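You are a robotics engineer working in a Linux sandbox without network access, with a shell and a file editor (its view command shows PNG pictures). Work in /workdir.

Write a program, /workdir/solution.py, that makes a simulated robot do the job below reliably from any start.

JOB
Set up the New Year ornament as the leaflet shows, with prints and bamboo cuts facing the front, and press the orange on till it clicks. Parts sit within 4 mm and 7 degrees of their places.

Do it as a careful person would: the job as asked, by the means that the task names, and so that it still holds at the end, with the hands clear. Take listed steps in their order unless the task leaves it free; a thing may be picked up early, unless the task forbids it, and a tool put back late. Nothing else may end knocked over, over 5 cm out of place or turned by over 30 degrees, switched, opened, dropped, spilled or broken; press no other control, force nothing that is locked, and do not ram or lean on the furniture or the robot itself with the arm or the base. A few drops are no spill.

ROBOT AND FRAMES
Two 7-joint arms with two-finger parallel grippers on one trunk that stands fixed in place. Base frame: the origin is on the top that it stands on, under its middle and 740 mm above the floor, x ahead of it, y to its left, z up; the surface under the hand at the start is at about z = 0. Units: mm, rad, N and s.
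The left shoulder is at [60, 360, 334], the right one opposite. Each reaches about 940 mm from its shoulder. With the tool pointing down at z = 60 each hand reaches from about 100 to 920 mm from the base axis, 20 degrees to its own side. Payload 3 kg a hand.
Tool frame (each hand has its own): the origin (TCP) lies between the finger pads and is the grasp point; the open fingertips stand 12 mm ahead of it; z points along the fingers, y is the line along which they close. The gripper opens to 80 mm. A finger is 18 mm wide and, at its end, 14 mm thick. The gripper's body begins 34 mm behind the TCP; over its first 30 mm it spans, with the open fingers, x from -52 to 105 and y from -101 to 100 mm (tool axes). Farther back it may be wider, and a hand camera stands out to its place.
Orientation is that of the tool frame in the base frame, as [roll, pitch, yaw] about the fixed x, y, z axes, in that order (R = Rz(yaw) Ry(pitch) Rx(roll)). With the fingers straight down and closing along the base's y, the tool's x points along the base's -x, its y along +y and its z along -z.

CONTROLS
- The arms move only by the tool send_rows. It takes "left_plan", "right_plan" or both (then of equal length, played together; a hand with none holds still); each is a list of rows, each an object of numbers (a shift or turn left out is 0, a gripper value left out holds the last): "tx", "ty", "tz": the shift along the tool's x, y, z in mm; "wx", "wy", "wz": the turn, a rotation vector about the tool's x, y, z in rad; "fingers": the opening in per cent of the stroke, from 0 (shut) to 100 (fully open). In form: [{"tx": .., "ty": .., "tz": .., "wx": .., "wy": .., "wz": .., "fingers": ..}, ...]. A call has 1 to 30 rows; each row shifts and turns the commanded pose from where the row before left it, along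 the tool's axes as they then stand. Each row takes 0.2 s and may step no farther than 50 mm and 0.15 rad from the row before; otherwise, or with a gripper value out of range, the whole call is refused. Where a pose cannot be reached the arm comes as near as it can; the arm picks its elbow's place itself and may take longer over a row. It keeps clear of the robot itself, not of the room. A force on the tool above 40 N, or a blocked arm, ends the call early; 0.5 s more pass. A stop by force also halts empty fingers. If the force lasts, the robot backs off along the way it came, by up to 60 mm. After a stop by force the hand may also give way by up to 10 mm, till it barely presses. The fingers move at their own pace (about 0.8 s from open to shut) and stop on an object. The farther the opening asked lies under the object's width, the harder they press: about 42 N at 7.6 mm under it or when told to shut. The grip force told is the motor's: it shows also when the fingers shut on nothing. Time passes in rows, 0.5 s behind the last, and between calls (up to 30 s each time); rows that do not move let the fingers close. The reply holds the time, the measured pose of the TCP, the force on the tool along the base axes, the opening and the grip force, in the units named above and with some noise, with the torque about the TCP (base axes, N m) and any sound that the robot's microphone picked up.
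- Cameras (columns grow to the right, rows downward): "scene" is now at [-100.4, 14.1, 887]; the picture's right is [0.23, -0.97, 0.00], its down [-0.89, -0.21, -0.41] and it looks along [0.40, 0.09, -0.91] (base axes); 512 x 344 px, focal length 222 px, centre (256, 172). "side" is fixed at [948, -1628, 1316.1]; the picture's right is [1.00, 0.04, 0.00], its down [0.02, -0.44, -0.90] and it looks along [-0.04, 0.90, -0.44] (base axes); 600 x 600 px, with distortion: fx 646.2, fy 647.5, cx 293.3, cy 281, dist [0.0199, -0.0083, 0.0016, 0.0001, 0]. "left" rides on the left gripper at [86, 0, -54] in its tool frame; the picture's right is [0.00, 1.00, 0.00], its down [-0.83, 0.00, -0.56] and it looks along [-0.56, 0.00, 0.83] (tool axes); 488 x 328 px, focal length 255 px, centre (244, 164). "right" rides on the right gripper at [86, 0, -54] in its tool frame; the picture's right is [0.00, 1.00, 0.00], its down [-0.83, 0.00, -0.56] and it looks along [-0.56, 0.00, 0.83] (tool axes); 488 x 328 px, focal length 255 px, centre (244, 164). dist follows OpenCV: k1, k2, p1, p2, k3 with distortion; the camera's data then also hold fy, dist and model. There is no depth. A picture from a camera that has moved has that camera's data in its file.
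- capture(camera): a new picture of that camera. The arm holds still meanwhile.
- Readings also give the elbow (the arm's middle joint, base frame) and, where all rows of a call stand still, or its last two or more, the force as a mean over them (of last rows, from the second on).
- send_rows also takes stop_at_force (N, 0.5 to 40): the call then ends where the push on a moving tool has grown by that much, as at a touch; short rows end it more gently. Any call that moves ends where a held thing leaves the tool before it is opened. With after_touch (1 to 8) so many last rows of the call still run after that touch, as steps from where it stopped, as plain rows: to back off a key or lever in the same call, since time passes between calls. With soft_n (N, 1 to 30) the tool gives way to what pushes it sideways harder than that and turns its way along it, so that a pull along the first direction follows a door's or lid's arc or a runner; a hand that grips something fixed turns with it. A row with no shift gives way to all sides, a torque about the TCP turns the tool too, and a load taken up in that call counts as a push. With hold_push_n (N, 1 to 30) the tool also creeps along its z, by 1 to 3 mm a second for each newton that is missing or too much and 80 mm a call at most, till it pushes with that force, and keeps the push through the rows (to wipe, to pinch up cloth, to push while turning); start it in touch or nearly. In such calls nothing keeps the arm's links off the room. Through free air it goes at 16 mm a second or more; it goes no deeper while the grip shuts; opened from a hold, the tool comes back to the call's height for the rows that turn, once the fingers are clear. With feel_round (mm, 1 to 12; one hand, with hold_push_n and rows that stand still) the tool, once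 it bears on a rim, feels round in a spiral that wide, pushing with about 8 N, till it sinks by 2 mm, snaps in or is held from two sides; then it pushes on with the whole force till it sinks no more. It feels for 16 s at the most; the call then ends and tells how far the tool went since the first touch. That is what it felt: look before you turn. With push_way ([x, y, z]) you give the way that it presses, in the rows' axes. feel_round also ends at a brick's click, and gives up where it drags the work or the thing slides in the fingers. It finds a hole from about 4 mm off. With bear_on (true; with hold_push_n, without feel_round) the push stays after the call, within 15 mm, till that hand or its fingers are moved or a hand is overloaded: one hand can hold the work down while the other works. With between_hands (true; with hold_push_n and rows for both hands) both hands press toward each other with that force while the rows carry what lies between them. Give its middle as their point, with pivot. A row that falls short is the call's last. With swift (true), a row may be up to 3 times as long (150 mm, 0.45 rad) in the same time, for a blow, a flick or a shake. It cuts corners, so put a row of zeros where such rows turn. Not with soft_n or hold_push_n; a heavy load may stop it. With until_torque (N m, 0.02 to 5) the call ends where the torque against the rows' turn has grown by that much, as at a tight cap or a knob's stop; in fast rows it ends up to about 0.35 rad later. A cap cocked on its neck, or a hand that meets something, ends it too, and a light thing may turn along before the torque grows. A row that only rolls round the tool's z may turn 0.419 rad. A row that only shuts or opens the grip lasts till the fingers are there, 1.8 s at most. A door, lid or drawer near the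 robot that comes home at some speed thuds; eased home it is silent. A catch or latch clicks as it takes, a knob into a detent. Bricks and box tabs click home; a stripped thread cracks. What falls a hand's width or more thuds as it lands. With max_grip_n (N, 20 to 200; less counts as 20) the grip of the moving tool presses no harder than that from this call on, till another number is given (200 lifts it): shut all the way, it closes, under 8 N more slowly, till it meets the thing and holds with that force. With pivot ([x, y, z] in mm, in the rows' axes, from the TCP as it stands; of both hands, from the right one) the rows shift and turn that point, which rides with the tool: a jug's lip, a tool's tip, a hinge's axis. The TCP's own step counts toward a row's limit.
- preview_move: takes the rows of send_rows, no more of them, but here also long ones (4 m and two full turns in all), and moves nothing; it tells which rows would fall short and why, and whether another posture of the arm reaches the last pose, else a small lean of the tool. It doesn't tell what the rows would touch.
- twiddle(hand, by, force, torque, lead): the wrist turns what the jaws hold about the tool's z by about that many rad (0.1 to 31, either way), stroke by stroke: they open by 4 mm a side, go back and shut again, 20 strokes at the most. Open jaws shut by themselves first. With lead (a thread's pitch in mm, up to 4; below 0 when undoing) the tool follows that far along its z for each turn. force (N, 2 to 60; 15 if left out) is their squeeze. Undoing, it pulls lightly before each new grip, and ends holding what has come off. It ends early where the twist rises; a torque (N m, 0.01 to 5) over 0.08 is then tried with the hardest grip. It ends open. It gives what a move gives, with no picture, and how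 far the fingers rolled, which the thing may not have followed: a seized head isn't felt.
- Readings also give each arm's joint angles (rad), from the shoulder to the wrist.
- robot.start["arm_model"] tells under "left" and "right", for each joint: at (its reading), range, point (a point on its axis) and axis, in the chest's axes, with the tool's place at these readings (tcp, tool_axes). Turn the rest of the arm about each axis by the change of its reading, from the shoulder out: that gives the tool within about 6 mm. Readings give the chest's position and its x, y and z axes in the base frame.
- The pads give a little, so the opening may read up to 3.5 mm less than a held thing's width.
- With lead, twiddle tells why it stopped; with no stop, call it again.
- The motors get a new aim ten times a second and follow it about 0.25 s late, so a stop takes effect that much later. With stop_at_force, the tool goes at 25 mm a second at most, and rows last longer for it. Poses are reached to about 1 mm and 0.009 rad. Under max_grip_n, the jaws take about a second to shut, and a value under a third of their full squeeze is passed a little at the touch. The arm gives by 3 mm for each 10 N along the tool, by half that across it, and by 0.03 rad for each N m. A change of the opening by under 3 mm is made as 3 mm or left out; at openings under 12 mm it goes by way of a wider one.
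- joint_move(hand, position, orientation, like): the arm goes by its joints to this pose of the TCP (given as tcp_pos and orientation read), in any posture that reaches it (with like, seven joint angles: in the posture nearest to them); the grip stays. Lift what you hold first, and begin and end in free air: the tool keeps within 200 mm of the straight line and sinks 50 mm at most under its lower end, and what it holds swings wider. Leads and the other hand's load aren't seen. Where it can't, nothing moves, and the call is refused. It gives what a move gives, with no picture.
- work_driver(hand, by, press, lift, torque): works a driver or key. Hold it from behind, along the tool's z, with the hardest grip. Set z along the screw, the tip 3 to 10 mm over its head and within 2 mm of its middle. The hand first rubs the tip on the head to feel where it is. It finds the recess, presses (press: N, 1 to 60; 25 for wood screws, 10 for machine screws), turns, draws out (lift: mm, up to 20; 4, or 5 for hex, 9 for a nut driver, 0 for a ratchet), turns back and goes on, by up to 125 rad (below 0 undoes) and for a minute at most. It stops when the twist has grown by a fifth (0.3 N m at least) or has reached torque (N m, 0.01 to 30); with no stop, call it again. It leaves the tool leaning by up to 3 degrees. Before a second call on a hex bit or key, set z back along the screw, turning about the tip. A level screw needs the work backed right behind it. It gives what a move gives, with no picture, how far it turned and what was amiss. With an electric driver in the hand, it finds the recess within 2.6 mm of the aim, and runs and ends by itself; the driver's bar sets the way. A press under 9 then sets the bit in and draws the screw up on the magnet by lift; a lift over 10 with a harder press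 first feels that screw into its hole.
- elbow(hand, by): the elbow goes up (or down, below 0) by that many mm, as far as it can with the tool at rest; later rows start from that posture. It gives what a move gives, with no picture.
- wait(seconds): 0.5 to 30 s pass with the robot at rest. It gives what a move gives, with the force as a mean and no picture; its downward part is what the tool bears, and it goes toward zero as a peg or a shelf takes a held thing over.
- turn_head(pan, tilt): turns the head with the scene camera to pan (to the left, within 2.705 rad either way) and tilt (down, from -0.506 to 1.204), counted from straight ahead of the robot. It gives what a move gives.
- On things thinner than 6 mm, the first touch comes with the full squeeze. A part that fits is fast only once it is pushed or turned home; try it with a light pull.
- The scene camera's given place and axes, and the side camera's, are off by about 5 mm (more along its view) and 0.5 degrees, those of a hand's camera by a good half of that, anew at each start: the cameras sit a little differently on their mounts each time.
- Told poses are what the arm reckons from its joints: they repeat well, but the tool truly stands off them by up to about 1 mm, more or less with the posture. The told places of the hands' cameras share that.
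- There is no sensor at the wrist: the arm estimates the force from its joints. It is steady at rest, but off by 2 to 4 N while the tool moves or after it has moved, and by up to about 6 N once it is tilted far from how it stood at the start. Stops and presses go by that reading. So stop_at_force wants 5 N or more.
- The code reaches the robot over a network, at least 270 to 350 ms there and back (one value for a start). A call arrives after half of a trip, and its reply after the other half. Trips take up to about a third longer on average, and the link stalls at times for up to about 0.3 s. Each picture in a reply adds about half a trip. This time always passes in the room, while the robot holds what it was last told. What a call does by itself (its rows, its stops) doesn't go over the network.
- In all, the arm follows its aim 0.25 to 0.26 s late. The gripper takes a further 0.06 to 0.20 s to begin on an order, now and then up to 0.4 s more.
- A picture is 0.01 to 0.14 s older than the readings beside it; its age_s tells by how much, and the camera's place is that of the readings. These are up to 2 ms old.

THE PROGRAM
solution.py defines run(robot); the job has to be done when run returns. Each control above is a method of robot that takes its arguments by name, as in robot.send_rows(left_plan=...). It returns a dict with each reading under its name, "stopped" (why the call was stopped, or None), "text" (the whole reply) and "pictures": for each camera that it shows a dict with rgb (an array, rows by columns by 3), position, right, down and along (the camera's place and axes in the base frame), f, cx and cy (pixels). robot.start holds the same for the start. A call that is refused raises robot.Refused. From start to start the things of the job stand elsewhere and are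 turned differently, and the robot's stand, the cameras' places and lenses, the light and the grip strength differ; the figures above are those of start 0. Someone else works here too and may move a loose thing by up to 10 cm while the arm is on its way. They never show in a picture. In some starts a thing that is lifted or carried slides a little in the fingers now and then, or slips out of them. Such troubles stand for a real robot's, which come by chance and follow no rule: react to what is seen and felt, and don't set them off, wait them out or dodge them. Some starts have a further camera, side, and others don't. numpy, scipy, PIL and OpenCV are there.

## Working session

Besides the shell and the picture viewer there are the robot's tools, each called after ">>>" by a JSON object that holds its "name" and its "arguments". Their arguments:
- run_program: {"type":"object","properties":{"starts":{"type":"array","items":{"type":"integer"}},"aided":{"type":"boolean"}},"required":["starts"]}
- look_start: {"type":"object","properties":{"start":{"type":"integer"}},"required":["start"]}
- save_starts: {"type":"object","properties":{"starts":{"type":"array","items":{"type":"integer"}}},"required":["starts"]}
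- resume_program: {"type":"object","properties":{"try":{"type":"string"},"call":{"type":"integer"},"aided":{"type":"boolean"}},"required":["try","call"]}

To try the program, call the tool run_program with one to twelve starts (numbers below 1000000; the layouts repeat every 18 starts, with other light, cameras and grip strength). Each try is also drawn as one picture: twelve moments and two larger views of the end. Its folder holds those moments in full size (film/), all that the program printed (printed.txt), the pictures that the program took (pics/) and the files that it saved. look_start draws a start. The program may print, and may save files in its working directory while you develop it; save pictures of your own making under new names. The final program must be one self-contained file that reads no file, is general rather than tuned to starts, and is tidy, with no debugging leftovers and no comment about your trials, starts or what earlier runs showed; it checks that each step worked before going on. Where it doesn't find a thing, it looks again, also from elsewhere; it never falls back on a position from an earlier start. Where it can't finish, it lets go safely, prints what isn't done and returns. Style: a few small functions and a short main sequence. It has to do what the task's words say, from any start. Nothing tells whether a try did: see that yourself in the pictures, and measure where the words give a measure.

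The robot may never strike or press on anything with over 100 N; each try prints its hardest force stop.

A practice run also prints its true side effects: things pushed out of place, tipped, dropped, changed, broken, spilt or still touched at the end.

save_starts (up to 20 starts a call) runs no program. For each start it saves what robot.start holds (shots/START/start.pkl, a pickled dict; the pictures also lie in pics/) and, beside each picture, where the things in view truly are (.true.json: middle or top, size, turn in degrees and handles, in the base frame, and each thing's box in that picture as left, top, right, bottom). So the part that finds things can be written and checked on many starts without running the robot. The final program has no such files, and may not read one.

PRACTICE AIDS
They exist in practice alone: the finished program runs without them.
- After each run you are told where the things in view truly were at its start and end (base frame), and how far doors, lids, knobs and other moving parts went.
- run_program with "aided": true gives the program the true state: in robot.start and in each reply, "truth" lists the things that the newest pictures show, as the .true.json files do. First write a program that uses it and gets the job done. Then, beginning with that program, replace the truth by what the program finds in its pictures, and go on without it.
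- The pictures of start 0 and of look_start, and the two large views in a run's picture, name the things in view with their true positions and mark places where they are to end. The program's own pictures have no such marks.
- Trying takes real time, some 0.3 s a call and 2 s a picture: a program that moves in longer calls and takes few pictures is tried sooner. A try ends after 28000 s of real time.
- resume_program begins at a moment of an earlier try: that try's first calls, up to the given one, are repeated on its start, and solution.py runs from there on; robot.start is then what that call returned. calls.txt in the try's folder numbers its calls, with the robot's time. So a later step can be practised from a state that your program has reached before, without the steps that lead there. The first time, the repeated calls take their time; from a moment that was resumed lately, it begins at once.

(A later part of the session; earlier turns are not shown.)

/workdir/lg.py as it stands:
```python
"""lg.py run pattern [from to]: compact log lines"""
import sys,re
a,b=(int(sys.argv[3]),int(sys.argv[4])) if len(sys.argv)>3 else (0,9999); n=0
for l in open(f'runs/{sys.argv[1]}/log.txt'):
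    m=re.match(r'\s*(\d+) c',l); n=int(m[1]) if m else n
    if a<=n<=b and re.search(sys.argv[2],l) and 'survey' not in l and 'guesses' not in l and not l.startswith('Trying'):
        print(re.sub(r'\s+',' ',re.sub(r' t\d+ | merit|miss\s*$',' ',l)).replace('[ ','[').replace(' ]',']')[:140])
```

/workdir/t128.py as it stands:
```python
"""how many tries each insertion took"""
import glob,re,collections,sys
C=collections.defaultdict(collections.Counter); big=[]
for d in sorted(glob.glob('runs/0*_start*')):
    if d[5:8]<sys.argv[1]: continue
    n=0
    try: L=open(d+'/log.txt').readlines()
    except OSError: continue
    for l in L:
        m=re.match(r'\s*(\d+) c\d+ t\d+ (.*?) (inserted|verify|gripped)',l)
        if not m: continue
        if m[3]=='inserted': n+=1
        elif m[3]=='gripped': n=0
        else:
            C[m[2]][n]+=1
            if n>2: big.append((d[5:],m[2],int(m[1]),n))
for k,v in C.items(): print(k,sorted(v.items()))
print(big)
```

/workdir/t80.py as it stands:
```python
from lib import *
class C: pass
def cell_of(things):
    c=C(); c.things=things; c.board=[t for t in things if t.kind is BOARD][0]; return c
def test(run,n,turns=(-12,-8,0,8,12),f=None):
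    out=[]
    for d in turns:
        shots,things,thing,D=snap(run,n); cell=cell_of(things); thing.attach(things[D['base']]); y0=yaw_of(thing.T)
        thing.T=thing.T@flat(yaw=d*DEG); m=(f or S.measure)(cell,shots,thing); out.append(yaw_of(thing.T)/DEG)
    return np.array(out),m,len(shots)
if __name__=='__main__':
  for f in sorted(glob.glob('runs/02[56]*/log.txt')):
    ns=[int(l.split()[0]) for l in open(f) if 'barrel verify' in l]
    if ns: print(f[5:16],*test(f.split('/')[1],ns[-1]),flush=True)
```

>>> {"name": "run_program", "arguments": {"starts": [147,148,149,150,151,152,153,154,155,156,157,158]}}

```text
start 147: the program ran to its end; ended at 1310 s after 719 calls; force stops 0; side effects: none; picture: runs/036_start147/film.png
truly, at the start (base frame, mm): lacquer board middle [419.0, 36.0, 16.0], turned 2.0 degrees; offering stand foot middle [341.0, 309.0, 22.0], turned 145.0 degrees; offering tray middle [328.0, 468.0, 15.0], turned -136.0 degrees; large mochi middle [307.0, 188.0, 17.0], turned 45.0 degrees; small mochi middle [110.0, 137.0, 15.0], turned 126.0 degrees; straw tub middle [237.0, -293.0, 17.0], turned 50.0 degrees; bamboo bundle middle [310.0, -104.0, 50.0], turned -63.0 degrees; straw tub middle [187.0, 113.0, 17.0], turned -147.0 degrees; bamboo bundle middle [282.0, -237.0, 50.0], turned -143.0 degrees; sake barrel middle [352.0, -226.0, 18.0], turned 109.0 degrees; gold screen middle [533.0, -197.0, 71.0], turned -73.0 degrees; red fan middle [461.0, -167.0, 61.0], turned -73.0 degrees; greeting plaque middle [493.0, -272.0, 41.0], turned -73.0 degrees; toy orange middle [438.0, 493.0, 12.0], turned -165.0 degrees; leaflet middle [701.0, 180.0, 133.0], turned -97.0 degrees; ornament holder middle [504.0, -206.0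, 14.0], turned -73.0 degrees
truly, at the end (base frame, mm): lacquer board middle [397.0, 47.0, 16.0], turned 2.0 degrees; offering stand foot middle [398.0, 48.0, 36.0], turned 92.0 degrees; offering tray middle [397.0, 48.0, 65.0], turned 2.0 degrees; large mochi middle [398.0, 43.0, 79.0], turned 137.0 degrees; small mochi middle [397.0, 42.0, 102.0], turned 46.0 degrees; straw tub middle [497.0, 70.0, 31.0], turned 2.0 degrees; bamboo bundle middle [297.0, 63.0, 69.0], turned 1.0 degrees; straw tub middle [297.0, 62.0, 31.0], turned 45.0 degrees; bamboo bundle middle [497.0, 70.0, 69.0], turned 1.0 degrees; sake barrel middle [479.0, 0.0, 32.0], turned 2.0 degrees; gold screen middle [395.0, 118.0, 77.0], turned 2.0 degrees; red fan middle [396.0, 86.0, 115.0], turned 2.0 degrees; greeting plaque middle [319.0, -7.0, 47.0], turned 2.0 degrees; toy orange middle [397.0, 42.0, 121.0], turned 105.0 degrees

start 148: the program ran to its end; ended at 1459 s after 734 calls; force stops 0; side effects: none; picture: runs/036_start148/film.png
truly, at the start (base frame, mm): lacquer board middle [353.0, 9.0, 16.0], turned -87.0 degrees; offering stand foot middle [507.0, 78.0, 22.0], turned -170.0 degrees; offering tray middle [195.0, 221.0, 15.0], turned 91.0 degrees; large mochi middle [373.0, 398.0, 17.0], turned 150.0 degrees; small mochi middle [192.0, 66.0, 15.0], turned -141.0 degrees; straw tub middle [164.0, -22.0, 17.0], turned -158.0 degrees; bamboo bundle middle [330.0, -242.0, 50.0], turned -43.0 degrees; straw tub middle [233.0, -364.0, 17.0], turned 155.0 degrees; bamboo bundle middle [446.0, -254.0, 50.0], turned -94.0 degrees; sake barrel middle [392.0, -361.0, 18.0], turned -64.0 degrees; gold screen middle [579.0, -316.0, 71.0], turned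 -78.0 degrees; red fan middle [510.0, -280.0, 61.0], turned -78.0 degrees; greeting plaque middle [533.0, -387.0, 41.0], turned -78.0 degrees; toy orange middle [445.0, 335.0, 12.0], turned -91.0 degrees; leaflet middle [672.0, 174.0, 133.0], turned -87.0 degrees; ornament holder middle [550.0, -322.0, 14.0], turned -78.0 degrees
truly, at the end (base frame, mm): lacquer board middle [353.0, 9.0, 16.0], turned -87.0 degrees; offering stand foot middle [353.0, 9.0, 36.0], turned -87.0 degrees; offering tray middle [353.0, 9.0, 65.0], turned -87.0 degrees; large mochi middle [348.0, 8.0, 79.0], turned 113.0 degrees; small mochi middle [348.0, 8.0, 102.0], turned -9.0 degrees; straw tub middle [365.0, 110.0, 31.0], turned -105.0 degrees; bamboo bundle middle [377.0, -90.0, 69.0], turned -87.0 degrees; straw tub middle [376.0, -90.0, 31.0], turned -1.0 degrees; bamboo bundle middle [365.0, 110.0, 69.0], turned -87.0 degrees; sake barrel middle [307.0, -74.0, 32.0], turned -86.0 degrees; gold screen middle [423.0, 13.0, 77.0], turned -87.0 degrees; red fan middle [391.0, 11.0, 115.0], turned -87.0 degrees; greeting plaque middle [297.0, 85.0, 47.0], turned -87.0 degrees; toy orange middle [348.0, 8.0, 121.0], turned 107.0 degrees

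start 149: the program ran to its end; ended at 1492 s after 784 calls; force stops 0; side effects: none; picture: runs/036_start149/film.png
truly, at the start (base frame, mm): lacquer board middle [324.0, -8.0, 16.0], turned -176.0 degrees; offering stand foot middle [169.0, 168.0, 22.0], turned 64.0 degrees; offering tray middle [470.0, 459.0, 15.0], turned -174.0 degrees; large mochi middle [260.0, 241.0, 17.0], turned -11.0 degrees; small mochi middle [329.0, 474.0, 15.0], turned 23.0 degrees; straw tub middle [255.0, -370.0, 17.0], turned 30.0 degrees; bamboo bundle middle [299.0, -151.0, 50.0], turned -63.0 degrees; straw tub middle [258.0, -210.0, 17.0], turned 136.0 degrees; bamboo bundle middle [312.0, -245.0, 50.0], turned -164.0 degrees; sake barrel middle [75.0, -72.0, 18.0], turned -105.0 degrees; gold screen middle [479.0, -311.0, 71.0], turned -101.0 degrees; red fan middle [429.0, -251.0, 61.0], turned -101.0 degrees; greeting plaque middle [409.0, -359.0, 41.0], turned -101.0 degrees; leaflet middle [627.0, 110.0, 133.0], turned -93.0 degrees; ornament holder middle [450.0, -306.0, 14.0], turned -101.0 degrees
truly, at the end (base frame, mm): lacquer board middle [324.0, -8.0, 16.0], turned -176.0 degrees; offering stand foot middle [324.0, -8.0, 36.0], turned 94.0 degrees; offering tray middle [324.0, -8.0, 65.0], turned -176.0 degrees; large mochi middle [324.0, -3.0, 79.0], turned -73.0 degrees; small mochi middle [324.0, -3.0, 102.0], turned -163.0 degrees; straw tub middle [425.0, -19.0, 31.0], turned 19.0 degrees; bamboo bundle middle [226.0, -32.0, 69.0], turned -176.0 degrees; straw tub middle [226.0, -32.0, 31.0], turned 118.0 degrees; bamboo bundle middle [425.0, -19.0, 69.0], turned -176.0 degrees; sake barrel middle [242.0, 36.0, 32.0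], turned -176.0 degrees; gold screen middle [329.0, -78.0, 77.0], turned -176.0 degrees; red fan middle [327.0, -45.0, 115.0], turned -176.0 degrees; greeting plaque middle [400.0, 49.0, 47.0], turned -176.0 degrees; toy orange middle [324.0, -3.0, 121.0], turned -110.0 degrees

start 150: the program ran to its end; ended at 1463 s after 754 calls; force stops 0; side effects: none; picture: runs/036_start150/film.png
truly, at the start (base frame, mm): lacquer board middle [377.0, 174.0, 16.0], turned -86.0 degrees; offering stand foot middle [506.0, 522.0, 22.0], turned -122.0 degrees; offering tray middle [331.0, 576.0, 15.0], turned 15.0 degrees; large mochi middle [532.0, 59.0, 17.0], turned -12.0 degrees; straw tub middle [150.0, 169.0, 17.0], turned 74.0 degrees; bamboo bundle middle [279.0, -7.0, 50.0], turned -77.0 degrees; straw tub middle [214.0, 248.0, 17.0], turned 172.0 degrees; bamboo bundle middle [274.0, -56.0, 50.0], turned -151.0 degrees; sake barrel middle [539.0, -136.0, 18.0], turned 100.0 degrees; gold screen middle [469.0, -139.0, 71.0], turned -92.0 degrees; red fan middle [411.0, -86.0, 61.0], turned -92.0 degrees; greeting plaque middle [406.0, -196.0, 41.0], turned -92.0 degrees; toy orange middle [517.0, 339.0, 12.0], turned 47.0 degrees; leaflet middle [711.0, 379.0, 133.0], turned -92.0 degrees; ornament holder middle [439.0, -138.0, 14.0], turned -92.0 degrees
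truly, at the end (base frame, mm): lacquer board middle [377.0, 174.0, 16.0], turned -86.0 degrees; offering stand foot middle [378.0, 174.0, 36.0], turned -176.0 degrees; offering tray middle [378.0, 174.0, 65.0], turned -86.0 degrees; large mochi middle [373.0, 173.0, 79.0], turned 21.0 degrees; small mochi middle [374.0, 173.0, 102.0], turned -3.0 degrees; straw tub middle [402.0, 75.0, 31.0], turned -32.0 degrees; bamboo bundle middle [388.0, 275.0, 69.0], turned -87.0 degrees; straw tub middle [388.0, 275.0, 31.0], turned 21.0 degrees; bamboo bundle middle [403.0, 74.0, 69.0], turned -87.0 degrees; sake barrel middle [332.0, 91.0, 32.0], turned -85.0 degrees; gold screen middle [448.0, 179.0, 77.0], turned -86.0 degrees; red fan middle [416.0, 177.0, 115.0], turned -86.0 degrees; greeting plaque middle [320.0, 250.0, 47.0], turned -86.0 degrees; toy orange middle [374.0, 173.0, 121.0], turned -13.0 degrees

start 151: the program ran to its end; ended at 2176 s after 1057 calls; force stops 0; side effects: none; picture: runs/036_start151/film.png
truly, at the start (base frame, mm): lacquer board middle [166.0, 121.0, 16.0], turned -85.0 degrees; offering stand foot middle [466.0, 154.0, 22.0], turned -58.0 degrees; offering tray middle [214.0, 490.0, 15.0], turned 96.0 degrees; large mochi middle [446.0, 266.0, 17.0], turned -87.0 degrees; small mochi middle [335.0, 302.0, 15.0], turned 165.0 degrees; straw tub middle [62.0, -177.0, 17.0], turned 149.0 degrees; bamboo bundle middle [231.0, -65.0, 50.0], turned -49.0 degrees; straw tub middle [151.0, -222.0, 17.0], turned 111.0 degrees; bamboo bundle middle [251.0, -254.0, 50.0], turned -151.0 degrees; sake barrel middle [316.0, -51.0, 18.0], turned -114.0 degrees; gold screen middle [456.0, -226.0, 71.0], turned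 -73.0 degrees; red fan middle [384.0, -196.0, 61.0], turned -73.0 degrees; toy orange middle [293.0, 385.0, 12.0], turned -166.0 degrees; leaflet middle [653.0, 215.0, 133.0], turned -94.0 degrees; ornament holder middle [428.0, -235.0, 14.0], turned -73.0 degrees
truly, at the end (base frame, mm): lacquer board middle [246.0, 81.0, 16.0], turned -96.0 degrees; offering stand foot middle [246.0, 81.0, 36.0], turned -97.0 degrees; offering tray middle [247.0, 81.0, 65.0], turned -97.0 degrees; large mochi middle [242.0, 81.0, 79.0], turned -80.0 degrees; small mochi middle [242.0, 81.0, 102.0], turned -24.0 degrees; straw tub middle [275.0, 179.0, 31.0], turned 73.0 degrees; bamboo bundle middle [276.0, 180.0, 69.0], turned -98.0 degrees; straw tub middle [253.0, -21.0, 31.0], turned -42.0 degrees; bamboo bundle middle [252.0, -22.0, 69.0], turned -98.0 degrees; sake barrel middle [187.0, 7.0, 32.0], turned -97.0 degrees; gold screen middle [315.0, 73.0, 77.0], turned -96.0 degrees; red fan middle [285.0, 77.0, 115.0], turned -97.0 degrees; greeting plaque middle [203.0, 166.0, 47.0], turned -96.0 degrees; toy orange middle [242.0, 81.0, 121.0], turned 77.0 degrees

start 152: the program ran to its end; ended at 1462 s after 744 calls; force stops 0; side effects: none; picture: runs/036_start152/film.png
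truly, at the start (base frame, mm): lacquer board middle [306.0, 51.0, 16.0], turned -175.0 degrees; offering stand foot middle [247.0, 282.0, 22.0], turned -77.0 degrees; offering tray middle [233.0, 450.0, 15.0], turned 72.0 degrees; large mochi middle [419.0, 381.0, 17.0], turned -88.0 degrees; small mochi middle [406.0, 240.0, 15.0], turned 172.0 degrees; straw tub middle [322.0, 195.0, 17.0], turned -66.0 degrees; bamboo bundle middle [286.0, -131.0, 50.0], turned -37.0 degrees; straw tub middle [192.0, -111.0, 17.0], turned -106.0 degrees; bamboo bundle middle [337.0, -188.0, 50.0], turned -141.0 degrees; sake barrel middle [323.0, -356.0, 18.0], turned 28.0 degrees; gold screen middle [545.0, -225.0, 71.0], turned -113.0 degrees; red fan middle [510.0, -155.0, 61.0], turned -113.0 degrees; greeting plaque middle [467.0, -257.0, 41.0], turned -113.0 degrees; leaflet middle [687.0, 192.0, 133.0], turned -96.0 degrees; ornament holder middle [518.0, -213.0, 14.0], turned -113.0 degrees
truly, at the end (base frame, mm): lacquer board middle [306.0, 51.0, 16.0], turned -175.0 degrees; offering stand foot middle [306.0, 50.0, 36.0], turned 5.0 degrees; offering tray middle [306.0, 51.0, 65.0], turned -175.0 degrees; large mochi middle [306.0, 56.0, 79.0], turned 105.0 degrees; small mochi middle [306.0, 55.0, 102.0], turned -71.0 degrees; straw tub middle [407.0, 42.0, 31.0], turned -58.0 degrees; bamboo bundle middle [209.0, 24.0, 69.0], turned -174.0 degrees; straw tub middle [208.0, 24.0, 31.0], turned 11.0 degrees; bamboo bundle middle [407.0, 42.0, 69.0], turned -176.0 degrees; sake barrel middle [222.0, 93.0, 32.0], turned -172.0 degrees; gold screen middle [313.0, -19.0, 77.0], turned -175.0 degrees; red fan middle [309.0, 13.0, 115.0], turned -175.0 degrees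; greeting plaque middle [381.0, 109.0, 47.0], turned -175.0 degrees; toy orange middle [306.0, 55.0, 121.0], turned -114.0 degrees

start 153: the program ran to its end; ended at 1392 s after 729 calls; force stops 0; side effects: none; picture: runs/036_start153/film.png
truly, at the start (base frame, mm): lacquer board middle [372.0, 83.0, 16.0], turned -95.0 degrees; offering stand foot middle [409.0, 307.0, 22.0], turned 36.0 degrees; offering tray middle [294.0, 426.0, 15.0], turned -108.0 degrees; large mochi middle [177.0, 218.0, 17.0], turned 171.0 degrees; straw tub middle [543.0, -4.0, 17.0], turned 116.0 degrees; bamboo bundle middle [405.0, -104.0, 50.0], turned -94.0 degrees; straw tub middle [157.0, 40.0, 17.0], turned 147.0 degrees; bamboo bundle middle [398.0, -237.0, 50.0], turned -141.0 degrees; sake barrel middle [353.0, -120.0, 18.0], turned -119.0 degrees; gold screen middle [585.0, -219.0, 71.0], turned -79.0 degrees; red fan middle [517.0, -181.0, 61.0], turned -79.0 degrees; greeting plaque middle [538.0, -290.0, 41.0], turned -79.0 degrees; toy orange middle [538.0, 243.0, 12.0], turned 75.0 degrees; leaflet middle [688.0, 298.0, 133.0], turned -90.0 degrees; ornament holder middle [556.0, -225.0, 14.0], turned -79.0 degrees
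truly, at the end (base frame, mm): lacquer board middle [372.0, 83.0, 16.0], turned -95.0 degrees; offering stand foot middle [373.0, 83.0, 36.0], turned 85.0 degrees; offering tray middle [373.0, 84.0, 65.0], turned -95.0 degrees; large mochi middle [367.0, 85.0, 79.0], turned 103.0 degrees; small mochi middle [368.0, 85.0, 102.0], turned -161.0 degrees; straw tub middle [399.0, 181.0, 31.0], turned -164.0 degrees; bamboo bundle middle [379.0, -19.0, 69.0], turned -97.0 degrees; straw tub middle [380.0, -19.0, 31.0], turned 64.0 degrees; bamboo bundle middle [399.0, 181.0, 69.0], turned -96.0 degrees; sake barrel middle [315.0, 8.0, 32.0], turned -97.0 degrees; gold screen middle [445.0, 75.0, 77.0], turned -95.0 degrees; red fan middle [410.0, 81.0, 115.0], turned -96.0 degrees; greeting plaque middle [328.0, 167.0, 47.0], turned -95.0 degrees; toy orange middle [368.0, 85.0, 121.0], turned 65.0 degrees

start 154: the program ran to its end; ended at 1454 s after 780 calls; force stops 0; side effects: none; picture: runs/036_start154/film.png
truly, at the start (base frame, mm): lacquer board middle [358.0, 68.0, 16.0], turned -19.0 degrees; offering stand foot middle [353.0, 278.0, 22.0], turned 171.0 degrees; offering tray middle [191.0, 521.0, 15.0], turned 166.0 degrees; large mochi middle [256.0, 257.0, 17.0], turned 129.0 degrees; small mochi middle [515.0, 283.0, 15.0], turned 34.0 degrees; straw tub middle [115.0, -174.0, 17.0], turned -88.0 degrees; bamboo bundle middle [329.0, -115.0, 50.0], turned -100.0 degrees; straw tub middle [201.0, -214.0, 17.0], turned 130.0 degrees; bamboo bundle middle [307.0, -180.0, 50.0], turned -163.0 degrees; sake barrel middle [575.0, -216.0, 18.0], turned 107.0 degrees; gold screen middle [482.0, -252.0, 71.0], turned -86.0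 degrees; red fan middle [419.0, -206.0, 61.0], turned -86.0 degrees; greeting plaque middle [426.0, -316.0, 41.0], turned -86.0 degrees; toy orange middle [442.0, 400.0, 12.0], turned -79.0 degrees; ornament holder middle [452.0, -254.0, 14.0], turned -86.0 degrees; leaflet middle [683.0, 308.0, 133.0], turned -90.0 degrees
truly, at the end (base frame, mm): lacquer board middle [358.0, 68.0, 16.0], turned -19.0 degrees; offering stand foot middle [358.0, 69.0, 36.0], turned 161.0 degrees; offering tray middle [358.0, 69.0, 65.0], turned -19.0 degrees; large mochi middle [357.0, 65.0, 79.0], turned 138.0 degrees; small mochi middle [358.0, 65.0, 102.0], turned 125.0 degrees; straw tub middle [458.0, 53.0, 31.0], turned -167.0 degrees; bamboo bundle middle [269.0, 117.0, 69.0], turned -20.0 degrees; straw tub middle [269.0, 118.0, 31.0], turned 23.0 degrees; bamboo bundle middle [459.0, 52.0, 69.0], turned -20.0 degrees; sake barrel middle [417.0, -5.0, 32.0], turned -20.0 degrees; gold screen middle [381.0, 134.0, 77.0], turned -19.0 degrees; red fan middle [371.0, 104.0, 115.0], turned -19.0 degrees; greeting plaque middle [265.0, 45.0, 47.0], turned -19.0 degrees; toy orange middle [358.0, 65.0, 121.0], turned 178.0 degrees

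start 155: the program ran to its end; ended at 1559 s after 818 calls; force stops 0; side effects: none; picture: runs/036_start155/film.png
truly, at the start (base frame, mm): lacquer board middle [240.0, 138.0, 16.0], turned -171.0 degrees; offering stand foot middle [291.0, 340.0, 22.0], turned -172.0 degrees; offering tray middle [187.0, 552.0, 15.0], turned 25.0 degrees; large mochi middle [497.0, 379.0, 17.0], turned -125.0 degrees; small mochi middle [433.0, 203.0, 15.0], turned -1.0 degrees; straw tub middle [550.0, 90.0, 17.0], turned 2.0 degrees; bamboo bundle middle [286.0, -45.0, 50.0], turned -66.0 degrees; straw tub middle [133.0, -99.0, 17.0], turned 148.0 degrees; bamboo bundle middle [296.0, -136.0, 50.0], turned -94.0 degrees; sake barrel middle [194.0, -217.0, 18.0], turned -161.0 degrees; gold screen middle [467.0, -165.0, 71.0], turned -90.0 degrees; red fan middle [407.0, -115.0, 61.0], turned -90.0 degrees; greeting plaque middle [408.0, -225.0, 41.0], turned -90.0 degrees; toy orange middle [411.0, 439.0, 12.0], turned -159.0 degrees; leaflet middle [683.0, 274.0, 133.0], turned -91.0 degrees; ornament holder middle [437.0, -165.0, 14.0], turned -90.0 degrees
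truly, at the end (base frame, mm): lacquer board middle [265.0, 137.0, 16.0], turned -146.0 degrees; offering stand foot middle [265.0, 137.0, 36.0], turned -56.0 degrees; offering tray middle [266.0, 137.0, 65.0], turned -146.0 degrees; large mochi middle [263.0, 140.0, 79.0], turned 90.0 degrees; small mochi middle [263.0, 141.0, 102.0], turned 35.0 degrees; straw tub middle [358.0, 179.0, 31.0], turned 0.0 degrees; bamboo bundle middle [193.0, 65.0, 69.0], turned -144.0 degrees; straw tub middle [193.0, 66.0, 31.0], turned -30.0 degrees; bamboo bundle middle [359.0, 178.0, 69.0], turned -146.0 degrees; sake barrel middle [171.0, 134.0, 32.0], turned -145.0 degrees; gold screen middle [306.0, 79.0, 77.0], turned -146.0 degrees; red fan middle [287.0, 105.0, 115.0], turned -146.0 degrees; greeting plaque middle [302.0, 224.0, 47.0], turned -146.0 degrees; toy orange middle [263.0, 141.0, 121.0], turned 57.0 degrees

start 156: the program ran to its end; ended at 1853 s after 954 calls; force stops 0; side effects: none; picture: runs/036_start156/film.png
truly, at the start (base frame, mm): lacquer board middle [255.0, -71.0, 16.0], turned -6.0 degrees; offering stand foot middle [312.0, 96.0, 22.0], turned -29.0 degrees; offering tray middle [471.0, 392.0, 15.0], turned -35.0 degrees; large mochi middle [219.0, 293.0, 17.0], turned -119.0 degrees; small mochi middle [214.0, 101.0, 15.0], turned -134.0 degrees; straw tub middle [548.0, -237.0, 17.0], turned 55.0 degrees; bamboo bundle middle [379.0, -247.0, 50.0], turned -99.0 degrees; straw tub middle [159.0, -235.0, 17.0], turned -160.0 degrees; bamboo bundle middle [311.0, -265.0, 50.0], turned -137.0 degrees; sake barrel middle [562.0, -299.0, 18.0], turned -38.0 degrees; gold screen middle [490.0, -320.0, 71.0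], turned -90.0 degrees; red fan middle [430.0, -270.0, 61.0], turned -90.0 degrees; greeting plaque middle [430.0, -380.0, 41.0], turned -90.0 degrees; leaflet middle [586.0, 79.0, 133.0], turned -102.0 degrees; ornament holder middle [460.0, -320.0, 14.0], turned -90.0 degrees
truly, at the end (base frame, mm): lacquer board middle [275.0, -81.0, 16.0], turned -17.0 degrees; offering stand foot middle [275.0, -81.0, 36.0], turned -17.0 degrees; offering tray middle [275.0, -81.0, 65.0], turned -17.0 degrees; large mochi middle [274.0, -85.0, 79.0], turned -163.0 degrees; small mochi middle [274.0, -85.0, 102.0], turned -32.0 degrees; straw tub middle [186.0, -33.0, 31.0], turned -4.0 degrees; bamboo bundle middle [377.0, -94.0, 69.0], turned -17.0 degrees; straw tub middle [377.0, -94.0, 31.0], turned -129.0 degrees; bamboo bundle middle [186.0, -33.0, 69.0], turned -17.0 degrees; sake barrel middle [337.0, -153.0, 32.0], turned -18.0 degrees; gold screen middle [296.0, -14.0, 77.0], turned -18.0 degrees; red fan middle [286.0, -44.0, 115.0], turned -17.0 degrees; greeting plaque middle [184.0, -107.0, 47.0], turned -18.0 degrees; toy orange middle [274.0, -85.0, 121.0], turned 59.0 degrees

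start 157: the program ran to its end; ended at 2089 s after 1028 calls; force stops 0; side effects: none; picture: runs/036_start157/film.png
truly, at the start (base frame, mm): lacquer board middle [349.0, 154.0, 16.0], turned -88.0 degrees; offering stand foot middle [480.0, 382.0, 22.0], turned -123.0 degrees; offering tray middle [346.0, 543.0, 15.0], turned -61.0 degrees; large mochi middle [528.0, 262.0, 17.0], turned -5.0 degrees; small mochi middle [486.0, 90.0, 15.0], turned -59.0 degrees; straw tub middle [182.0, 177.0, 17.0], turned -46.0 degrees; bamboo bundle middle [254.0, -123.0, 50.0], turned -95.0 degrees; straw tub middle [198.0, 88.0, 17.0], turned -59.0 degrees; bamboo bundle middle [300.0, -118.0, 50.0], turned -160.0 degrees; sake barrel middle [599.0, -148.0, 18.0], turned 61.0 degrees; gold screen middle [472.0, -177.0, 71.0], turned -92.0 degrees; red fan middle [415.0, -124.0, 61.0], turned -92.0 degrees; greeting plaque middle [410.0, -234.0, 41.0], turned -92.0 degrees; toy orange middle [379.0, 437.0, 12.0], turned 154.0 degrees; leaflet middle [697.0, 305.0, 133.0], turned -92.0 degrees; ornament holder middle [442.0, -175.0, 14.0], turned -92.0 degrees
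truly, at the end (base frame, mm): lacquer board middle [349.0, 154.0, 16.0], turned -88.0 degrees; offering stand foot middle [349.0, 155.0, 36.0], turned 92.0 degrees; offering tray middle [349.0, 155.0, 65.0], turned -88.0 degrees; large mochi middle [344.0, 156.0, 79.0], turned 32.0 degrees; small mochi middle [344.0, 157.0, 102.0], turned -167.0 degrees; straw tub middle [370.0, 55.0, 31.0], turned -117.0 degrees; bamboo bundle middle [370.0, 54.0, 69.0], turned -88.0 degrees; straw tub middle [363.0, 255.0, 31.0], turned -6.0 degrees; bamboo bundle middle [363.0, 255.0, 69.0], turned -89.0 degrees; sake barrel middle [300.0, 73.0, 32.0], turned -88.0 degrees; gold screen middle [422.0, 157.0, 77.0], turned -88.0 degrees; red fan middle [387.0, 156.0, 115.0], turned -88.0 degrees; greeting plaque middle [295.0, 233.0, 47.0], turned -89.0 degrees; toy orange middle [344.0, 157.0, 121.0], turned 66.0 degrees

start 158: the program ran to its end; ended at 1815 s after 918 calls; force stops 0; side effects: none; picture: runs/036_start158/film.png
truly, at the start (base frame, mm): lacquer board middle [357.0, -121.0, 16.0], turned 8.0 degrees; offering stand foot middle [200.0, 58.0, 22.0], turned 104.0 degrees; offering tray middle [418.0, 266.0, 15.0], turned -113.0 degrees; large mochi middle [511.0, 97.0, 17.0], turned -157.0 degrees; small mochi middle [249.0, 212.0, 15.0], turned 32.0 degrees; straw tub middle [203.0, -354.0, 17.0], turned 108.0 degrees; bamboo bundle middle [300.0, -344.0, 50.0], turned -29.0 degrees; straw tub middle [260.0, -544.0, 17.0], turned -3.0 degrees; bamboo bundle middle [275.0, -409.0, 50.0], turned -140.0 degrees; sake barrel middle [182.0, -544.0, 18.0], turned 143.0 degrees; gold screen middle [488.0, -381.0, 71.0], turned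 -98.0 degrees; red fan middle [436.0, -323.0, 61.0], turned -98.0 degrees; greeting plaque middle [420.0, -432.0, 41.0], turned -98.0 degrees; toy orange middle [307.0, 67.0, 12.0], turned -58.0 degrees; leaflet middle [702.0, 88.0, 133.0], turned -89.0 degrees; ornament holder middle [458.0, -377.0, 14.0], turned -98.0 degrees
truly, at the end (base frame, mm): lacquer board middle [357.0, -121.0, 16.0], turned 8.0 degrees; offering stand foot middle [358.0, -121.0, 36.0], turned 8.0 degrees; offering tray middle [359.0, -121.0, 65.0], turned 8.0 degrees; large mochi middle [360.0, -125.0, 79.0], turned 144.0 degrees; small mochi middle [360.0, -124.0, 102.0], turned 125.0 degrees; bamboo bundle middle [453.0, -91.0, 69.0], turned 7.0 degrees; straw tub middle [256.0, -118.0, 31.0], turned -110.0 degrees; bamboo bundle middle [255.0, -117.0, 69.0], turned 8.0 degrees; sake barrel middle [443.0, -160.0, 32.0], turned 8.0 degrees; gold screen middle [348.0, -52.0, 77.0], turned 8.0 degrees; red fan middle [354.0, -84.0, 115.0], turned 8.0 degrees; greeting plaque middle [285.0, -183.0, 47.0], turned 8.0 degrees; toy orange middle [360.0, -124.0, 121.0], turned -80.0 degrees
```

```bash
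cd /workdir && export OMP_NUM_THREADS=1 OPENBLAS_NUM_THREADS=1; ls runs/036_start153 | grep -v "^s[0-9]"; cat t132.py; python t132.py "036_*"; python lg.py 036_start153 "tray" | cut -c1-140;  python lg.py 036_start157 "tray" | cut -c1-140; grep -n "SCREEN\|def sheet\|def screen" -A3 src/c_parts.py | head -70
```

```text
calls.txt
film
film.png
log.txt
pics
printed.txt
solution.py
from t92 import *
from t80 import cell_of
for run in sorted(sum([glob.glob('runs/'+a) for a in sys.argv[1:]],[])):
    run=run[5:]; R=[]; F=[]
    for l in open(f'runs/{run}/log.txt'):
        if any(w+' verify ' in l for w in('mochi','orange','bamboo')):
            n=int(l.split()[0]); shots,things,thing,D=snap(run,n); cell=cell_of(things); sc=[t for t in things if t.kind is SCREEN][0]; sc.attach(cell.board); sc.T=flat(0,70,14)
            m=measure(cell,shots,sc); R.append([sc.T[1,3]-70,sc.T[1,2]*57,apply(sc.T,sc.shape.middle)[1]-70])
    g=[' '.join(l.split()[5:11:5]) for l in open(f'runs/{run}/log.txt') if 'screen gripped' in l]
    if R: print(run[9:],int(run[9:])%18,g[-1],np.median(R,0).round(1),flush=True)
147 3 right 10 [ 0.4 -0.2 -0.1]
148 4 right 10 [ 0.2 -0.1  0. ]
149 5 left 10 [ 0.3 -0.1  0.1]
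150 6 right 10 [ 0.4 -0.   0.4]
151 7 left 10 [-0.1 -0.1 -0.3]
152 8 left 10 [ 0.2 -0.1 -0.1]
153 9 right 10 [0.  3.2 3.4]
154 10 left 10 [-0.1 -0.2 -0.4]
155 11 left 10 [ 0.2 -0.1 -0. ]
156 12 right 10 [ 0.2 -0.1  0.1]
157 13 left 10 [-0.1  3.3  3.4]
158 14 right 10 [ 0.4 -0.1  0. ]
 22 c179 tray take 1.08 l0.84/723 
 23 c182 tray take 1.10 l0.85/626 
 24 c185 tray take 1.06 l0.83/450 
 25 c186 tray gripped left 2.3 of 3.0 pitch -10 cost 21 
 26 c194 tray watch 1.04 l0.83/426 miss [0.7 108.3 0.3 0.2] slip [0. 0. 0. 0. 0. 0.] 
 27 c202 tray watch 1.18 l0.88/472 r0.76/476 miss [0.7 27.5 0.3 0.2] slip [-0. 0. 0. 0. -0. 0.] 
 28 c206 tray watch 1.13 l0.87/479 r0.80/438 miss [0.8 11.7 0.3 0.1] slip [-0. 0. 0. -0. -0. -0.] 
 29 c208 tray inserted False [0.4 -1.1 -0.2] 
 30 c211 tray watch 1.16 l0.87/474 r0.82/436 miss [0.8 1.2 0.3 0.2] slip [-0.1 0. 0. -0. -0. -0.] 
 31 c217 tray verify 1.37 l0.88/835 r0.88/585 miss [0.7 0.5 0.1 0.2] 
 41 c411 tray take 1.12 l0.84/805 
 42 c414 tray take 1.13 l0.84/675 
 43 c417 tray take 0.91 l0.82/500 
 44 c418 tray gripped left 10.8 of 12.0 pitch 10 cost 17 
 45 c425 tray watch 1.20 l0.89/551 miss [0.2 108.9 0.1 0.] slip [0. -0. -0. 0. 0. 0.] 
 46 c431 tray watch 1.14 l0.87/591 r0.82/247 miss [0.3 27.4 0.2 0.] slip [0. 0. -0. -0. 0.1 -0.] 
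 47 c435 tray watch 1.09 l0.85/608 r0.86/159 miss [0.4 11.4 0.2 0.] slip [0. 0. -0. -0. 0.1 -0.] 
 48 c437 tray inserted False [3.5 0.3 -0.9] 
 49 c440 tray watch 1.17 l0.86/611 r0.85/140 miss [0.3 0.4 0.2 0.] slip [0. 0. -0. -0. 0.1 -0.] 
 50 c446 tray verify 1.40 l0.91/859 r0.94/325 miss [0.2 0.5 0.1 0.] 
108:SCREEN = Kind('screen', [
109-    slab(rect(99.9, 1.9), 0, 124.9, SEPIA, INK), decal(rect(97.7, 60) + [0, 62.4], 2, GILT, UPRIGHT),
110-    decal(circle(12.2, 16) + [64.3, 102.2], 2.1, RED, UPRIGHT)],
111-    [block(100, 2, 0, 125)], [((-32, 0, 106), 4, [0], 0), ((32, 0, 106), 4, [180], 0), ((0, 0, 106), 4, ACROSS, 3)])
--
154:SLOTS = {SCREEN: flat(0, 30, 8), FAN: flat(-50, -30, 8), PLAQUE: flat(60, -30, 8)}
155:SHEETS = SCREEN, FAN  # they cannot stand by themselves
156-
157-
158-class Node:
```

```bash
cd /workdir && export OMP_NUM_THREADS=1 OPENBLAS_NUM_THREADS=1; cat t92.py | head -30; cat t129.py t130.py t131.py | head -60
```

```text
"""index of holds: per hold the take snapshot and watch snapshots"""
from lib import *
import re
NAMES={'lacquer board':'board','offering stand foot':'foot','offering tray':'tray','straw tub':'tub','bamboo bundle':'bamboo','sake barrel':'barrel','gold screen':'screen','red fan':'fan','greeting plaque':'plaque','toy orange':'orange','ornament holder':'holder'}
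def raw(run,n): return pickle.load(open(f'runs/{run}/s{n:03d}.pkl','rb'))
def holds(pattern):
    for f in sorted(glob.glob(f'runs/{pattern}/log.txt')):
        run=f.split('/')[1]; cur=None; take=None
        for l in open(f):
            m=re.match(r'\s*(\d+) c\d+ t\d+ (.*?) (take|gripped|watch|verify|inserted|set down|held)',l)
            if not m: continue
            n,name,what=int(m[1]),m[2],m[3]
            if what=='take': take=n
            if what=='gripped':
                if cur: yield cur
                cur=dict(run=run,name=name,take=take,watch=[],touch=None,verify=None,pitch=re.search(r'pitch (\S+)',l),held=None); cur['pitch']=cur['pitch'] and int(cur['pitch'][1])
            if not cur or name!=cur['name']: continue
            if what=='held': cur['held']=n
            if what=='watch': cur['watch'].append(n)
            if what=='inserted' and cur['touch'] is None: cur['touch']=n
            if what=='verify': cur['verify']=n
        if cur: yield cur
def true_centre(D):
    name,T=D['things'][D['thing']]; c=apply(T,BYNAME[name].shape.middle)
    u=[u for u in D['truth'] if NAMES.get(u['name'],u['name'])==name]
    return np.array(min(u,key=lambda u:norm(u['centre']-c))['centre'],float) if u else None
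if __name__=='__main__':
    H=[h for h in holds('02[0-7]*') if h['watch']]
    print(len(H))
    for h in H:
"""zoom on the joint between part and base"""
from lib import *
ims=[]
for arg in sys.argv[1:]:
  run,ns=arg.split(':')
  for n in ns.split(','):
    shots,things,thing,D=snap(run,int(n)); base=things[D['base']]
    print(n,thing.name,thing.T[:3,3],base.name,base.T[:3,3],'board',things[0].T[:3,3],'%.2f'%(yaw_of(things[0].T)/DEG),'in board',apply(inv(things[0].T),base.T[:3,3]),[twist(inv(s.rec['tool'])@s.stance.T)[:3] for s in shots])
    spot=Thing(FRUIT,thing.T@flat(z=-10))
    for s in shots:
        s.image=255*(np.clip(s.image,0,255)/255)**.6
        ims+=[zoom(s,spot,things,size=360,pad=2,plain=p,subjects=[thing,base,things[0]]) for p in (True,False)]
sheet(ims,'a.png',4)
from t92 import *
from t80 import cell_of
for run in sorted(sum([glob.glob('runs/'+a) for a in sys.argv[2:]],[])):
  run=run[5:]; lines=[l for l in open(f'runs/{run}/log.txt') if any('tray '+w in l for w in sys.argv[1].split(','))]
  print(run,[' '.join(l.split()[5:11]) for l in open(f'runs/{run}/log.txt') if 'tray gripped' in l])
  for l in lines:
        n=int(l.split()[0]); shots,things,thing,D=snap(run,n); cell=cell_of(things); sc=[t for t in things if t.kind is SCREEN][0]; sc.attach(cell.board); sc.T=flat(0,70,14)
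        tool=shots[0].rec['tool']; c=clearance(carried(tool,HAND_BODY)[:,None],sc.blocks(),-np.inf,500); f=clearance(finger_balls(tool,shots[0].rec['width']),sc.blocks(),-np.inf,500); B=inv(cell.board.T)@tool
        m=measure(cell,shots,sc); print('  ',n,l.split()[4],'%.2f'%m,'lean %.1f'%(sc.T[1,2]*57),'hand %.1f'%c.min(),HAND_BODY[c.argmin()],'fingers %.1f'%f,'tcp',B[:3,3].round(),'z',B[:3,2],'x',B[:3,0])
"""the watcher's view with the working hand's balls"""
from lib import *
ims=[]
for arg in sys.argv[1:]:
  run,ns=arg.split(':')
  for n in ns.split(','):
    shots,things,thing,D=snap(run,int(n)); s=shots[1]; k=1.4
    im=cv2.resize(np.clip(s.image,0,255).astype(np.uint8),None,fx=k,fy=k,interpolation=cv2.INTER_CUBIC); mask=np.zeros(im.shape[:2],np.uint8)
    px=grid(range(im.shape[0]),range(im.shape[1]))[:,::-1]/k; rays=unit(s.rays(px))
    for b in carried(inv(s.camera())@shots[0].stance.T,HAND_BODY): mask|=((norm(np.cross(rays,b[:3]))<b[3])&(rays@b[:3]>0)).reshape(mask.shape)
    cv2.drawContours(im,cv2.findContours(mask,0,1)[0],-1,(255,0,255),1); ims.append(im[::-1,::-1])
sheet(ims,'a.png',2)
```

```bash
cd /workdir && export OMP_NUM_THREADS=1 OPENBLAS_NUM_THREADS=1; python t130.py watch,verify 036_start153 036_start157 035_start141 | cut -c1-170; python t130.py verify "036_*" | cut -c1-170 | paste - - | cut -c1-220
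```

```text
035_start141 ['left 2.0 of 3.0 pitch 0']
   27 watch 1.23 lean -3.5 hand 78.8 [ 12.  95. -42.  12.] fingers 108.1 tcp [  0. -48. 185.] z [ 0. -0. -1.] x [-1.  0. -0.]
   28 watch 1.04 lean -2.1 hand 10.3 [ 12.  95. -42.  12.] fingers 88.5 tcp [  0. -48. 104.] z [ 0. -0. -1.] x [-1.  0. -0.]
   29 watch 1.04 lean -2.1 hand 9.0 [  0.  82. -62.  27.] fingers 88.6 tcp [ -1. -48.  88.] z [ 0. -0. -1.] x [-1.  0. -0.]
   31 watch 1.02 lean -2.1 hand 7.3 [  0.  82. -62.  27.] fingers 88.7 tcp [ -0. -48.  77.] z [ 0. -0. -1.] x [-1.  0. -0.]
   32 verify 1.38 lean -2.2 hand 22.3 [ 12.  95. -42.  12.] fingers 83.1 tcp [ -1. -49. 124.] z [ 0. -0. -1.] x [-1.  0. -0.]
036_start153 ['left 2.3 of 3.0 pitch -10']
   26 watch 1.41 lean -0.4 hand 97.2 [-12. -95. -42.  12.] fingers 68.6 tcp [-49.   0. 185.] z [-0.    0.18 -0.98] x [ 0.   -0.98 -0.18]
   27 watch 1.34 lean -0.0 hand 30.0 [-43.  -9. -53.  13.] fingers 57.4 tcp [-49.   0. 104.] z [-0.    0.18 -0.98] x [ 0.   -0.98 -0.18]
   28 watch 1.22 lean 0.0 hand 23.3 [-43.  -9. -53.  13.] fingers 57.6 tcp [-49.  -0.  88.] z [-0.    0.18 -0.98] x [ 0.   -0.98 -0.18]
   30 watch 1.21 lean 3.5 hand 22.4 [-43.  -9. -53.  13.] fingers 57.9 tcp [-49.  -0.  78.] z [-0.    0.18 -0.98] x [ 0.   -0.98 -0.18]
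   31 verify 1.45 lean 3.4 hand 44.3 [-43.  -9. -53.  13.] fingers 58.1 tcp [-49.  -1. 124.] z [-0.    0.18 -0.98] x [ 0.   -0.98 -0.18]
036_start157 ['left 10.8 of 12.0 pitch 10']
   45 watch 1.31 lean 0.1 hand 80.4 [-43.   9. -53.  13.] fingers 72.7 tcp [ -0.  -5. 185.] z [-0.03 -0.17 -0.98] x [-0.17 -0.97  0.17]
   46 watch 1.34 lean 0.3 hand 9.5 [-43.   9. -53.  13.] fingers 53.9 tcp [ -1.  -5. 104.] z [-0.03 -0.17 -0.98] x [-0.17 -0.97  0.17]
   47 watch 1.30 lean 0.5 hand 7.6 [-43.   9. -53.  13.] fingers 54.1 tcp [-1. -5. 88.] z [-0.03 -0.17 -0.98] x [-0.17 -0.97  0.17]
   49 watch 0.99 lean 2.5 hand 4.6 [-43.   9. -71.  13.] fingers 54.2 tcp [-1. -5. 77.] z [-0.03 -0.17 -0.98] x [-0.17 -0.97  0.17]
   50 verify 1.44 lean 3.6 hand 41.0 [-43.   9. -53.  13.] fingers 59.2 tcp [ -1.  -5. 144.] z [-0.03 -0.17 -0.98] x [-0.17 -0.97  0.17]
036_start147 ['left 2.2 of 3.0 pitch 0']	   36 verify 1.34 lean -0.1 hand 32.0 [-43.  -9. -53.  13.] fingers 58.3 tcp [-48.   0. 124.] z [-0.  0. -1.] x [ 0. -1. -0.]
036_start148 ['right 2.2 of 3.0 pitch 0']	   31 verify 1.25 lean -0.5 hand 34.9 [-43.   9. -53.  13.] fingers 59.4 tcp [-48.  -1. 123.] z [ 0.    0.04 -1.  ] x [-0.   -1.   -0.04]
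036_start149 ['left 2.2 of 3.0 pitch 0']	   31 verify 1.44 lean -0.2 hand 32.0 [-43.   9. -53.  13.] fingers 58.0 tcp [-48.   1. 124.] z [ 0. -0. -1.] x [-0.01 -1.    0.  ]
036_start150 ['left 2.8 of 3.0 pitch 50']	   34 verify 1.31 lean 0.1 hand 22.4 [-12.  95. -42.  12.] fingers 84.8 tcp [  1. -48. 149.] z [-0.77 -0.   -0.64] x [-0.64 -0.    0.77]
036_start151 ['left 2.4 of 3.0 pitch 30']	   53 verify 1.05 lean 0.1 hand 68.3 [ 82.   6. -57.  14.] fingers 55.6 tcp [ 48.  -0. 126.] z [-0.    0.51 -0.86] x [0.   0.86 0.51]
036_start152 ['right 2.7 of 3.0 pitch 50']	   31 verify 1.12 lean 0.0 hand 83.1 [ 12.   -54.29 -42.    12.  ] fingers 54.2 tcp [-48.   0. 129.] z [ 0.02  0.76 -0.64] x [-0.    0.64  0.76]
036_start153 ['left 2.3 of 3.0 pitch -10']	   31 verify 1.45 lean 3.4 hand 44.3 [-43.  -9. -53.  13.] fingers 58.1 tcp [-49.  -1. 124.] z [-0.    0.18 -0.98] x [ 0.   -0.98 -0.18]
036_start154 ['left 3.1 of 3.0 pitch 50']	   31 verify 1.16 lean -0.0 hand 83.7 [ 12.  95. -42.  12.] fingers 54.3 tcp [-48.   0. 129.] z [-0.    0.77 -0.64] x [-0.    0.64  0.77]
036_start155 ['left 2.5 of 3.0 pitch -20']	   36 verify 1.28 lean -0.1 hand 54.4 [-43.  -9. -53.  13.] fingers 56.0 tcp [ 49.   0. 124.] z [-0.    0.34 -0.94] x [ 0.   -0.94 -0.34]
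036_start156 ['left 11.0 of 12.0 pitch 0']	   36 verify 1.45 lean -0.0 hand 28.1 [-12.  95. -42.  12.] fingers 54.0 tcp [  0.  -6. 124.] z [-0.   -0.01 -1.  ] x [-0.34 -0.94  0.01]
036_start157 ['left 10.8 of 12.0 pitch 10']	   50 verify 1.44 lean 3.6 hand 41.0 [-43.   9. -53.  13.] fingers 59.2 tcp [ -1.  -5. 144.] z [-0.03 -0.17 -0.98] x [-0.17 -0.97  0.17]
036_start158 ['left 2.2 of 3.0 pitch 0']	   31 verify 1.46 lean -0.3 hand 32.8 [-43.  -9. -53.  13.] fingers 58.7 tcp [-48.  -0. 124.] z [-0.  0. -1.] x [ 0.01 -1.   -0.  ]
```

```bash
cd /workdir && for s in 149 151 154 155 156 157 158; do echo == $s; python lg.py 036_start$s "TROUBLE|aside|shove|set down|shift|find |Trying another" | cut -c1-130; done; python t128.py 036
```

```text
== 149
 find board 0.97 [0. 0. 1. 327.7 -9.4 -0.] 
 find tray 0.93 [-0. -0. 1. 470.4 458.4 -0.] 
116 c632 barrel aside to [400. 240.] 
121 c653 barrel set down at [400. 240. 0.] tilt 0 
 find barrel 1.29 [-0. 0. 1. 399.2 239.7 0.] 
== 151
 find board 0.80 [-0. 0. 1. 167.8 117.5 -0.] 
 find leaflet 0.90 [0. 0. 1. 651.9 214.5 -0.] 
 find tray 0.95 [-0. 0. 1. 213.5 489.4 0.] 
 find foot 0.87 [0. -0. 1. 465.6 154. 0.] 
 6 c119 bamboo set down at [600. -160. 0.] tilt 0 
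 find bamboo 1.20 [0. 0. 1. 598.3 -160.7 0.7] 
 12 c153 barrel set down at [400.2 0. 0.] tilt 0 
 find barrel 1.16 [0. 0.1 1. 399.7 -2.2 1.1] 
 shift from [165.9 121.] -85 to [234.8 81.2] -97 force [0. -1. -1.1] 
 find board 1.47 [0. 0. 1. 245.4 80.1 -0.] 
 TROUBLE the foot is not where it was c217 
 find foot 1.23 [0. 0. 1. 475.8 195.9 0.] 
 TROUBLE the small mochi is not where it was c514 
 TROUBLE the tub is not where it was c587 
 find tub 1.19 [0.9 -0.5 0. 212.9 -166.2 19.5] 
103 c627 tub set down at [402.9 355. 5.7] tilt 20 
 find tub 1.20 [-0. -0. 1. 404.7 353.7 1.3] 
 TROUBLE the tub is not where it was c671 
 find tub 1.36 [0. 0. 1. 404.8 353.1 0.] 
143 c857 bamboo aside to [600. -160.] 
148 c874 bamboo set down at [600. -160. 0.] tilt 0 
 find bamboo 1.29 [0. -0. 1. 599.2 -161.1 0.5] 
== 154
 find leaflet 0.77 [0. 0. 1. 682. 307.9 0.] 
 TROUBLE the tub is not where it was c414 
 find tub 1.00 [0. -0. -1. 255.4 -116.5 35.8] 
 81 c447 tub set down at [602.9 -40. 2.9] tilt 10 
 find tub 1.28 [0. 0. 1. 602.6 -40.8 0.2] 
== 155
 find holder 0.90 [0. 0. 1. 437.2 -165.1 0.] 
 find leaflet 0.82 [0. 0. 1. 682.6 274.5 0.] 
 shift from [240.1 137.7] -171 to [265.2 137.7] -146 force [-0.7 -0.7 1.2] 
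 find board 1.43 [-0. -0. 1. 265.1 137. -0.] 
 TROUBLE the tub is not where it was c455 
 find tub 1.21 [0. 0. 1. 488.2 144.4 -0.] 
124 c676 barrel aside to [600. -80.] 
129 c693 barrel set down at [600. -80. 0.] tilt 0 
 find barrel 1.31 [0. -0. 1. 599.6 -79.7 0.] 
== 156
 shift from [254.8 -70.7] -6 to [279.6 -70.8] -18 force [-0.9 -0.2 -0.5] 
 find board 1.46 [-0. -0. 1. 275.5 -80.6 -0.] 
 TROUBLE joint_move was refused: it found no way there; nothing moved c277 
 TROUBLE the tub is not where it was c465 
 find tub 1.36 [-0. 0. 1. 548. -236.7 0.] 
 TROUBLE the tub is not where it was c481 
 find tub 1.31 [0. 0. 1. 548.1 -237.4 0.5] 
 TROUBLE the tub is not where it was c500 
 find tub 1.19 [0. 0. 1. 548.3 -236.8 0.] 
 TROUBLE the tub is not where it was c546 
 find tub 1.31 [0. -0. 1. 235. -204.7 0.] 
108 c671 bamboo aside to [360. 160.] 
113 c693 bamboo set down at [360. 160. 0.] tilt 0 
 find bamboo 1.18 [-0. 0. 1. 360.3 159.7 -0.] 
== 157
 find holder 0.96 [-0. -0. 1. 442.4 -175.6 0.] 
 find leaflet 0.90 [0. 0. 1. 696.6 305.5 0.] 
 TROUBLE the foot is not where it was c93 
 find foot 0.97 [0. -0.7 0.8 401.7 29.7 23.4] 
 find foot 0.93 [0. -0.7 0.8 398.4 26.2 20.4] 
 find foot 0.98 [0. -0. 1. 562.9 436.1 -0.] 
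 TROUBLE the foot is not where it was c164 
 find foot 1.42 [-0.1 -1. -0. 321. 233.7 47.1] 
 14 c201 foot set down at [601.9 -356.6 4.8] tilt 10 
 find foot 1.04 [0. 0. 1. 598.8 -363.1 -0.] 
 find foot 0.56 [0.4 0.9 0.1 357.6 218.5 55.] 
 find foot 0.53 [0.2 0.5 0.8 326.7 556.7 26.9] 
 TROUBLE the foot is not where it was c297 
 find foot 0.96 [0. -0. 1. 613.3 -235. -0.] 
 TROUBLE the large mochi is not where it was c470 
 find large mochi 1.13 [-0. -0.4 -0.9 533. 362.6 32.] 
 60 c508 large mochi set down at [272.1 -266.3 24.8] tilt 69 
 find large mochi 1.30 [-0. -0. 1. 266.5 -258.9 0.] 
== 158
 find board 0.98 [-0. -0. 1. 360.2 -122.2 0.] 
 find leaflet 0.97 [0. -0. 1. 702.4 87.7 0.] 
 TROUBLE joint_move was refused: it found no way there; nothing moved c467 
 TROUBLE joint_move was refused: it found no way there; nothing moved c475 
 TROUBLE joint_move was refused: it found no way there; nothing moved c488 
 TROUBLE joint_move was refused: it found no way there; nothing moved c510 
 86 c535 bamboo set down at [359.9 120. 0.] tilt 0 
 find bamboo 1.19 [0. -0. 1. 358.8 121.4 0.4] 
 TROUBLE joint_move was refused: it found no way there; nothing moved c567 
 TROUBLE joint_move was refused: it found no way there; nothing moved c582 
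 TROUBLE joint_move was refused: it found no way there; nothing moved c590 
122 c771 barrel aside to [400. 120.] 
127 c789 barrel set down at [400. 120. 0.] tilt 0 
 find barrel 1.28 [-0. 0. 1. 400.9 118. 1.2] 
foot [(1, 12)]
screen [(1, 12)]
tray [(1, 12)]
large mochi [(1, 12)]
fan [(1, 12)]
small mochi [(1, 12)]
orange [(1, 12)]
tub [(1, 24)]
bamboo [(1, 24)]
barrel [(1, 12)]
plaque [(1, 12)]
[]
```

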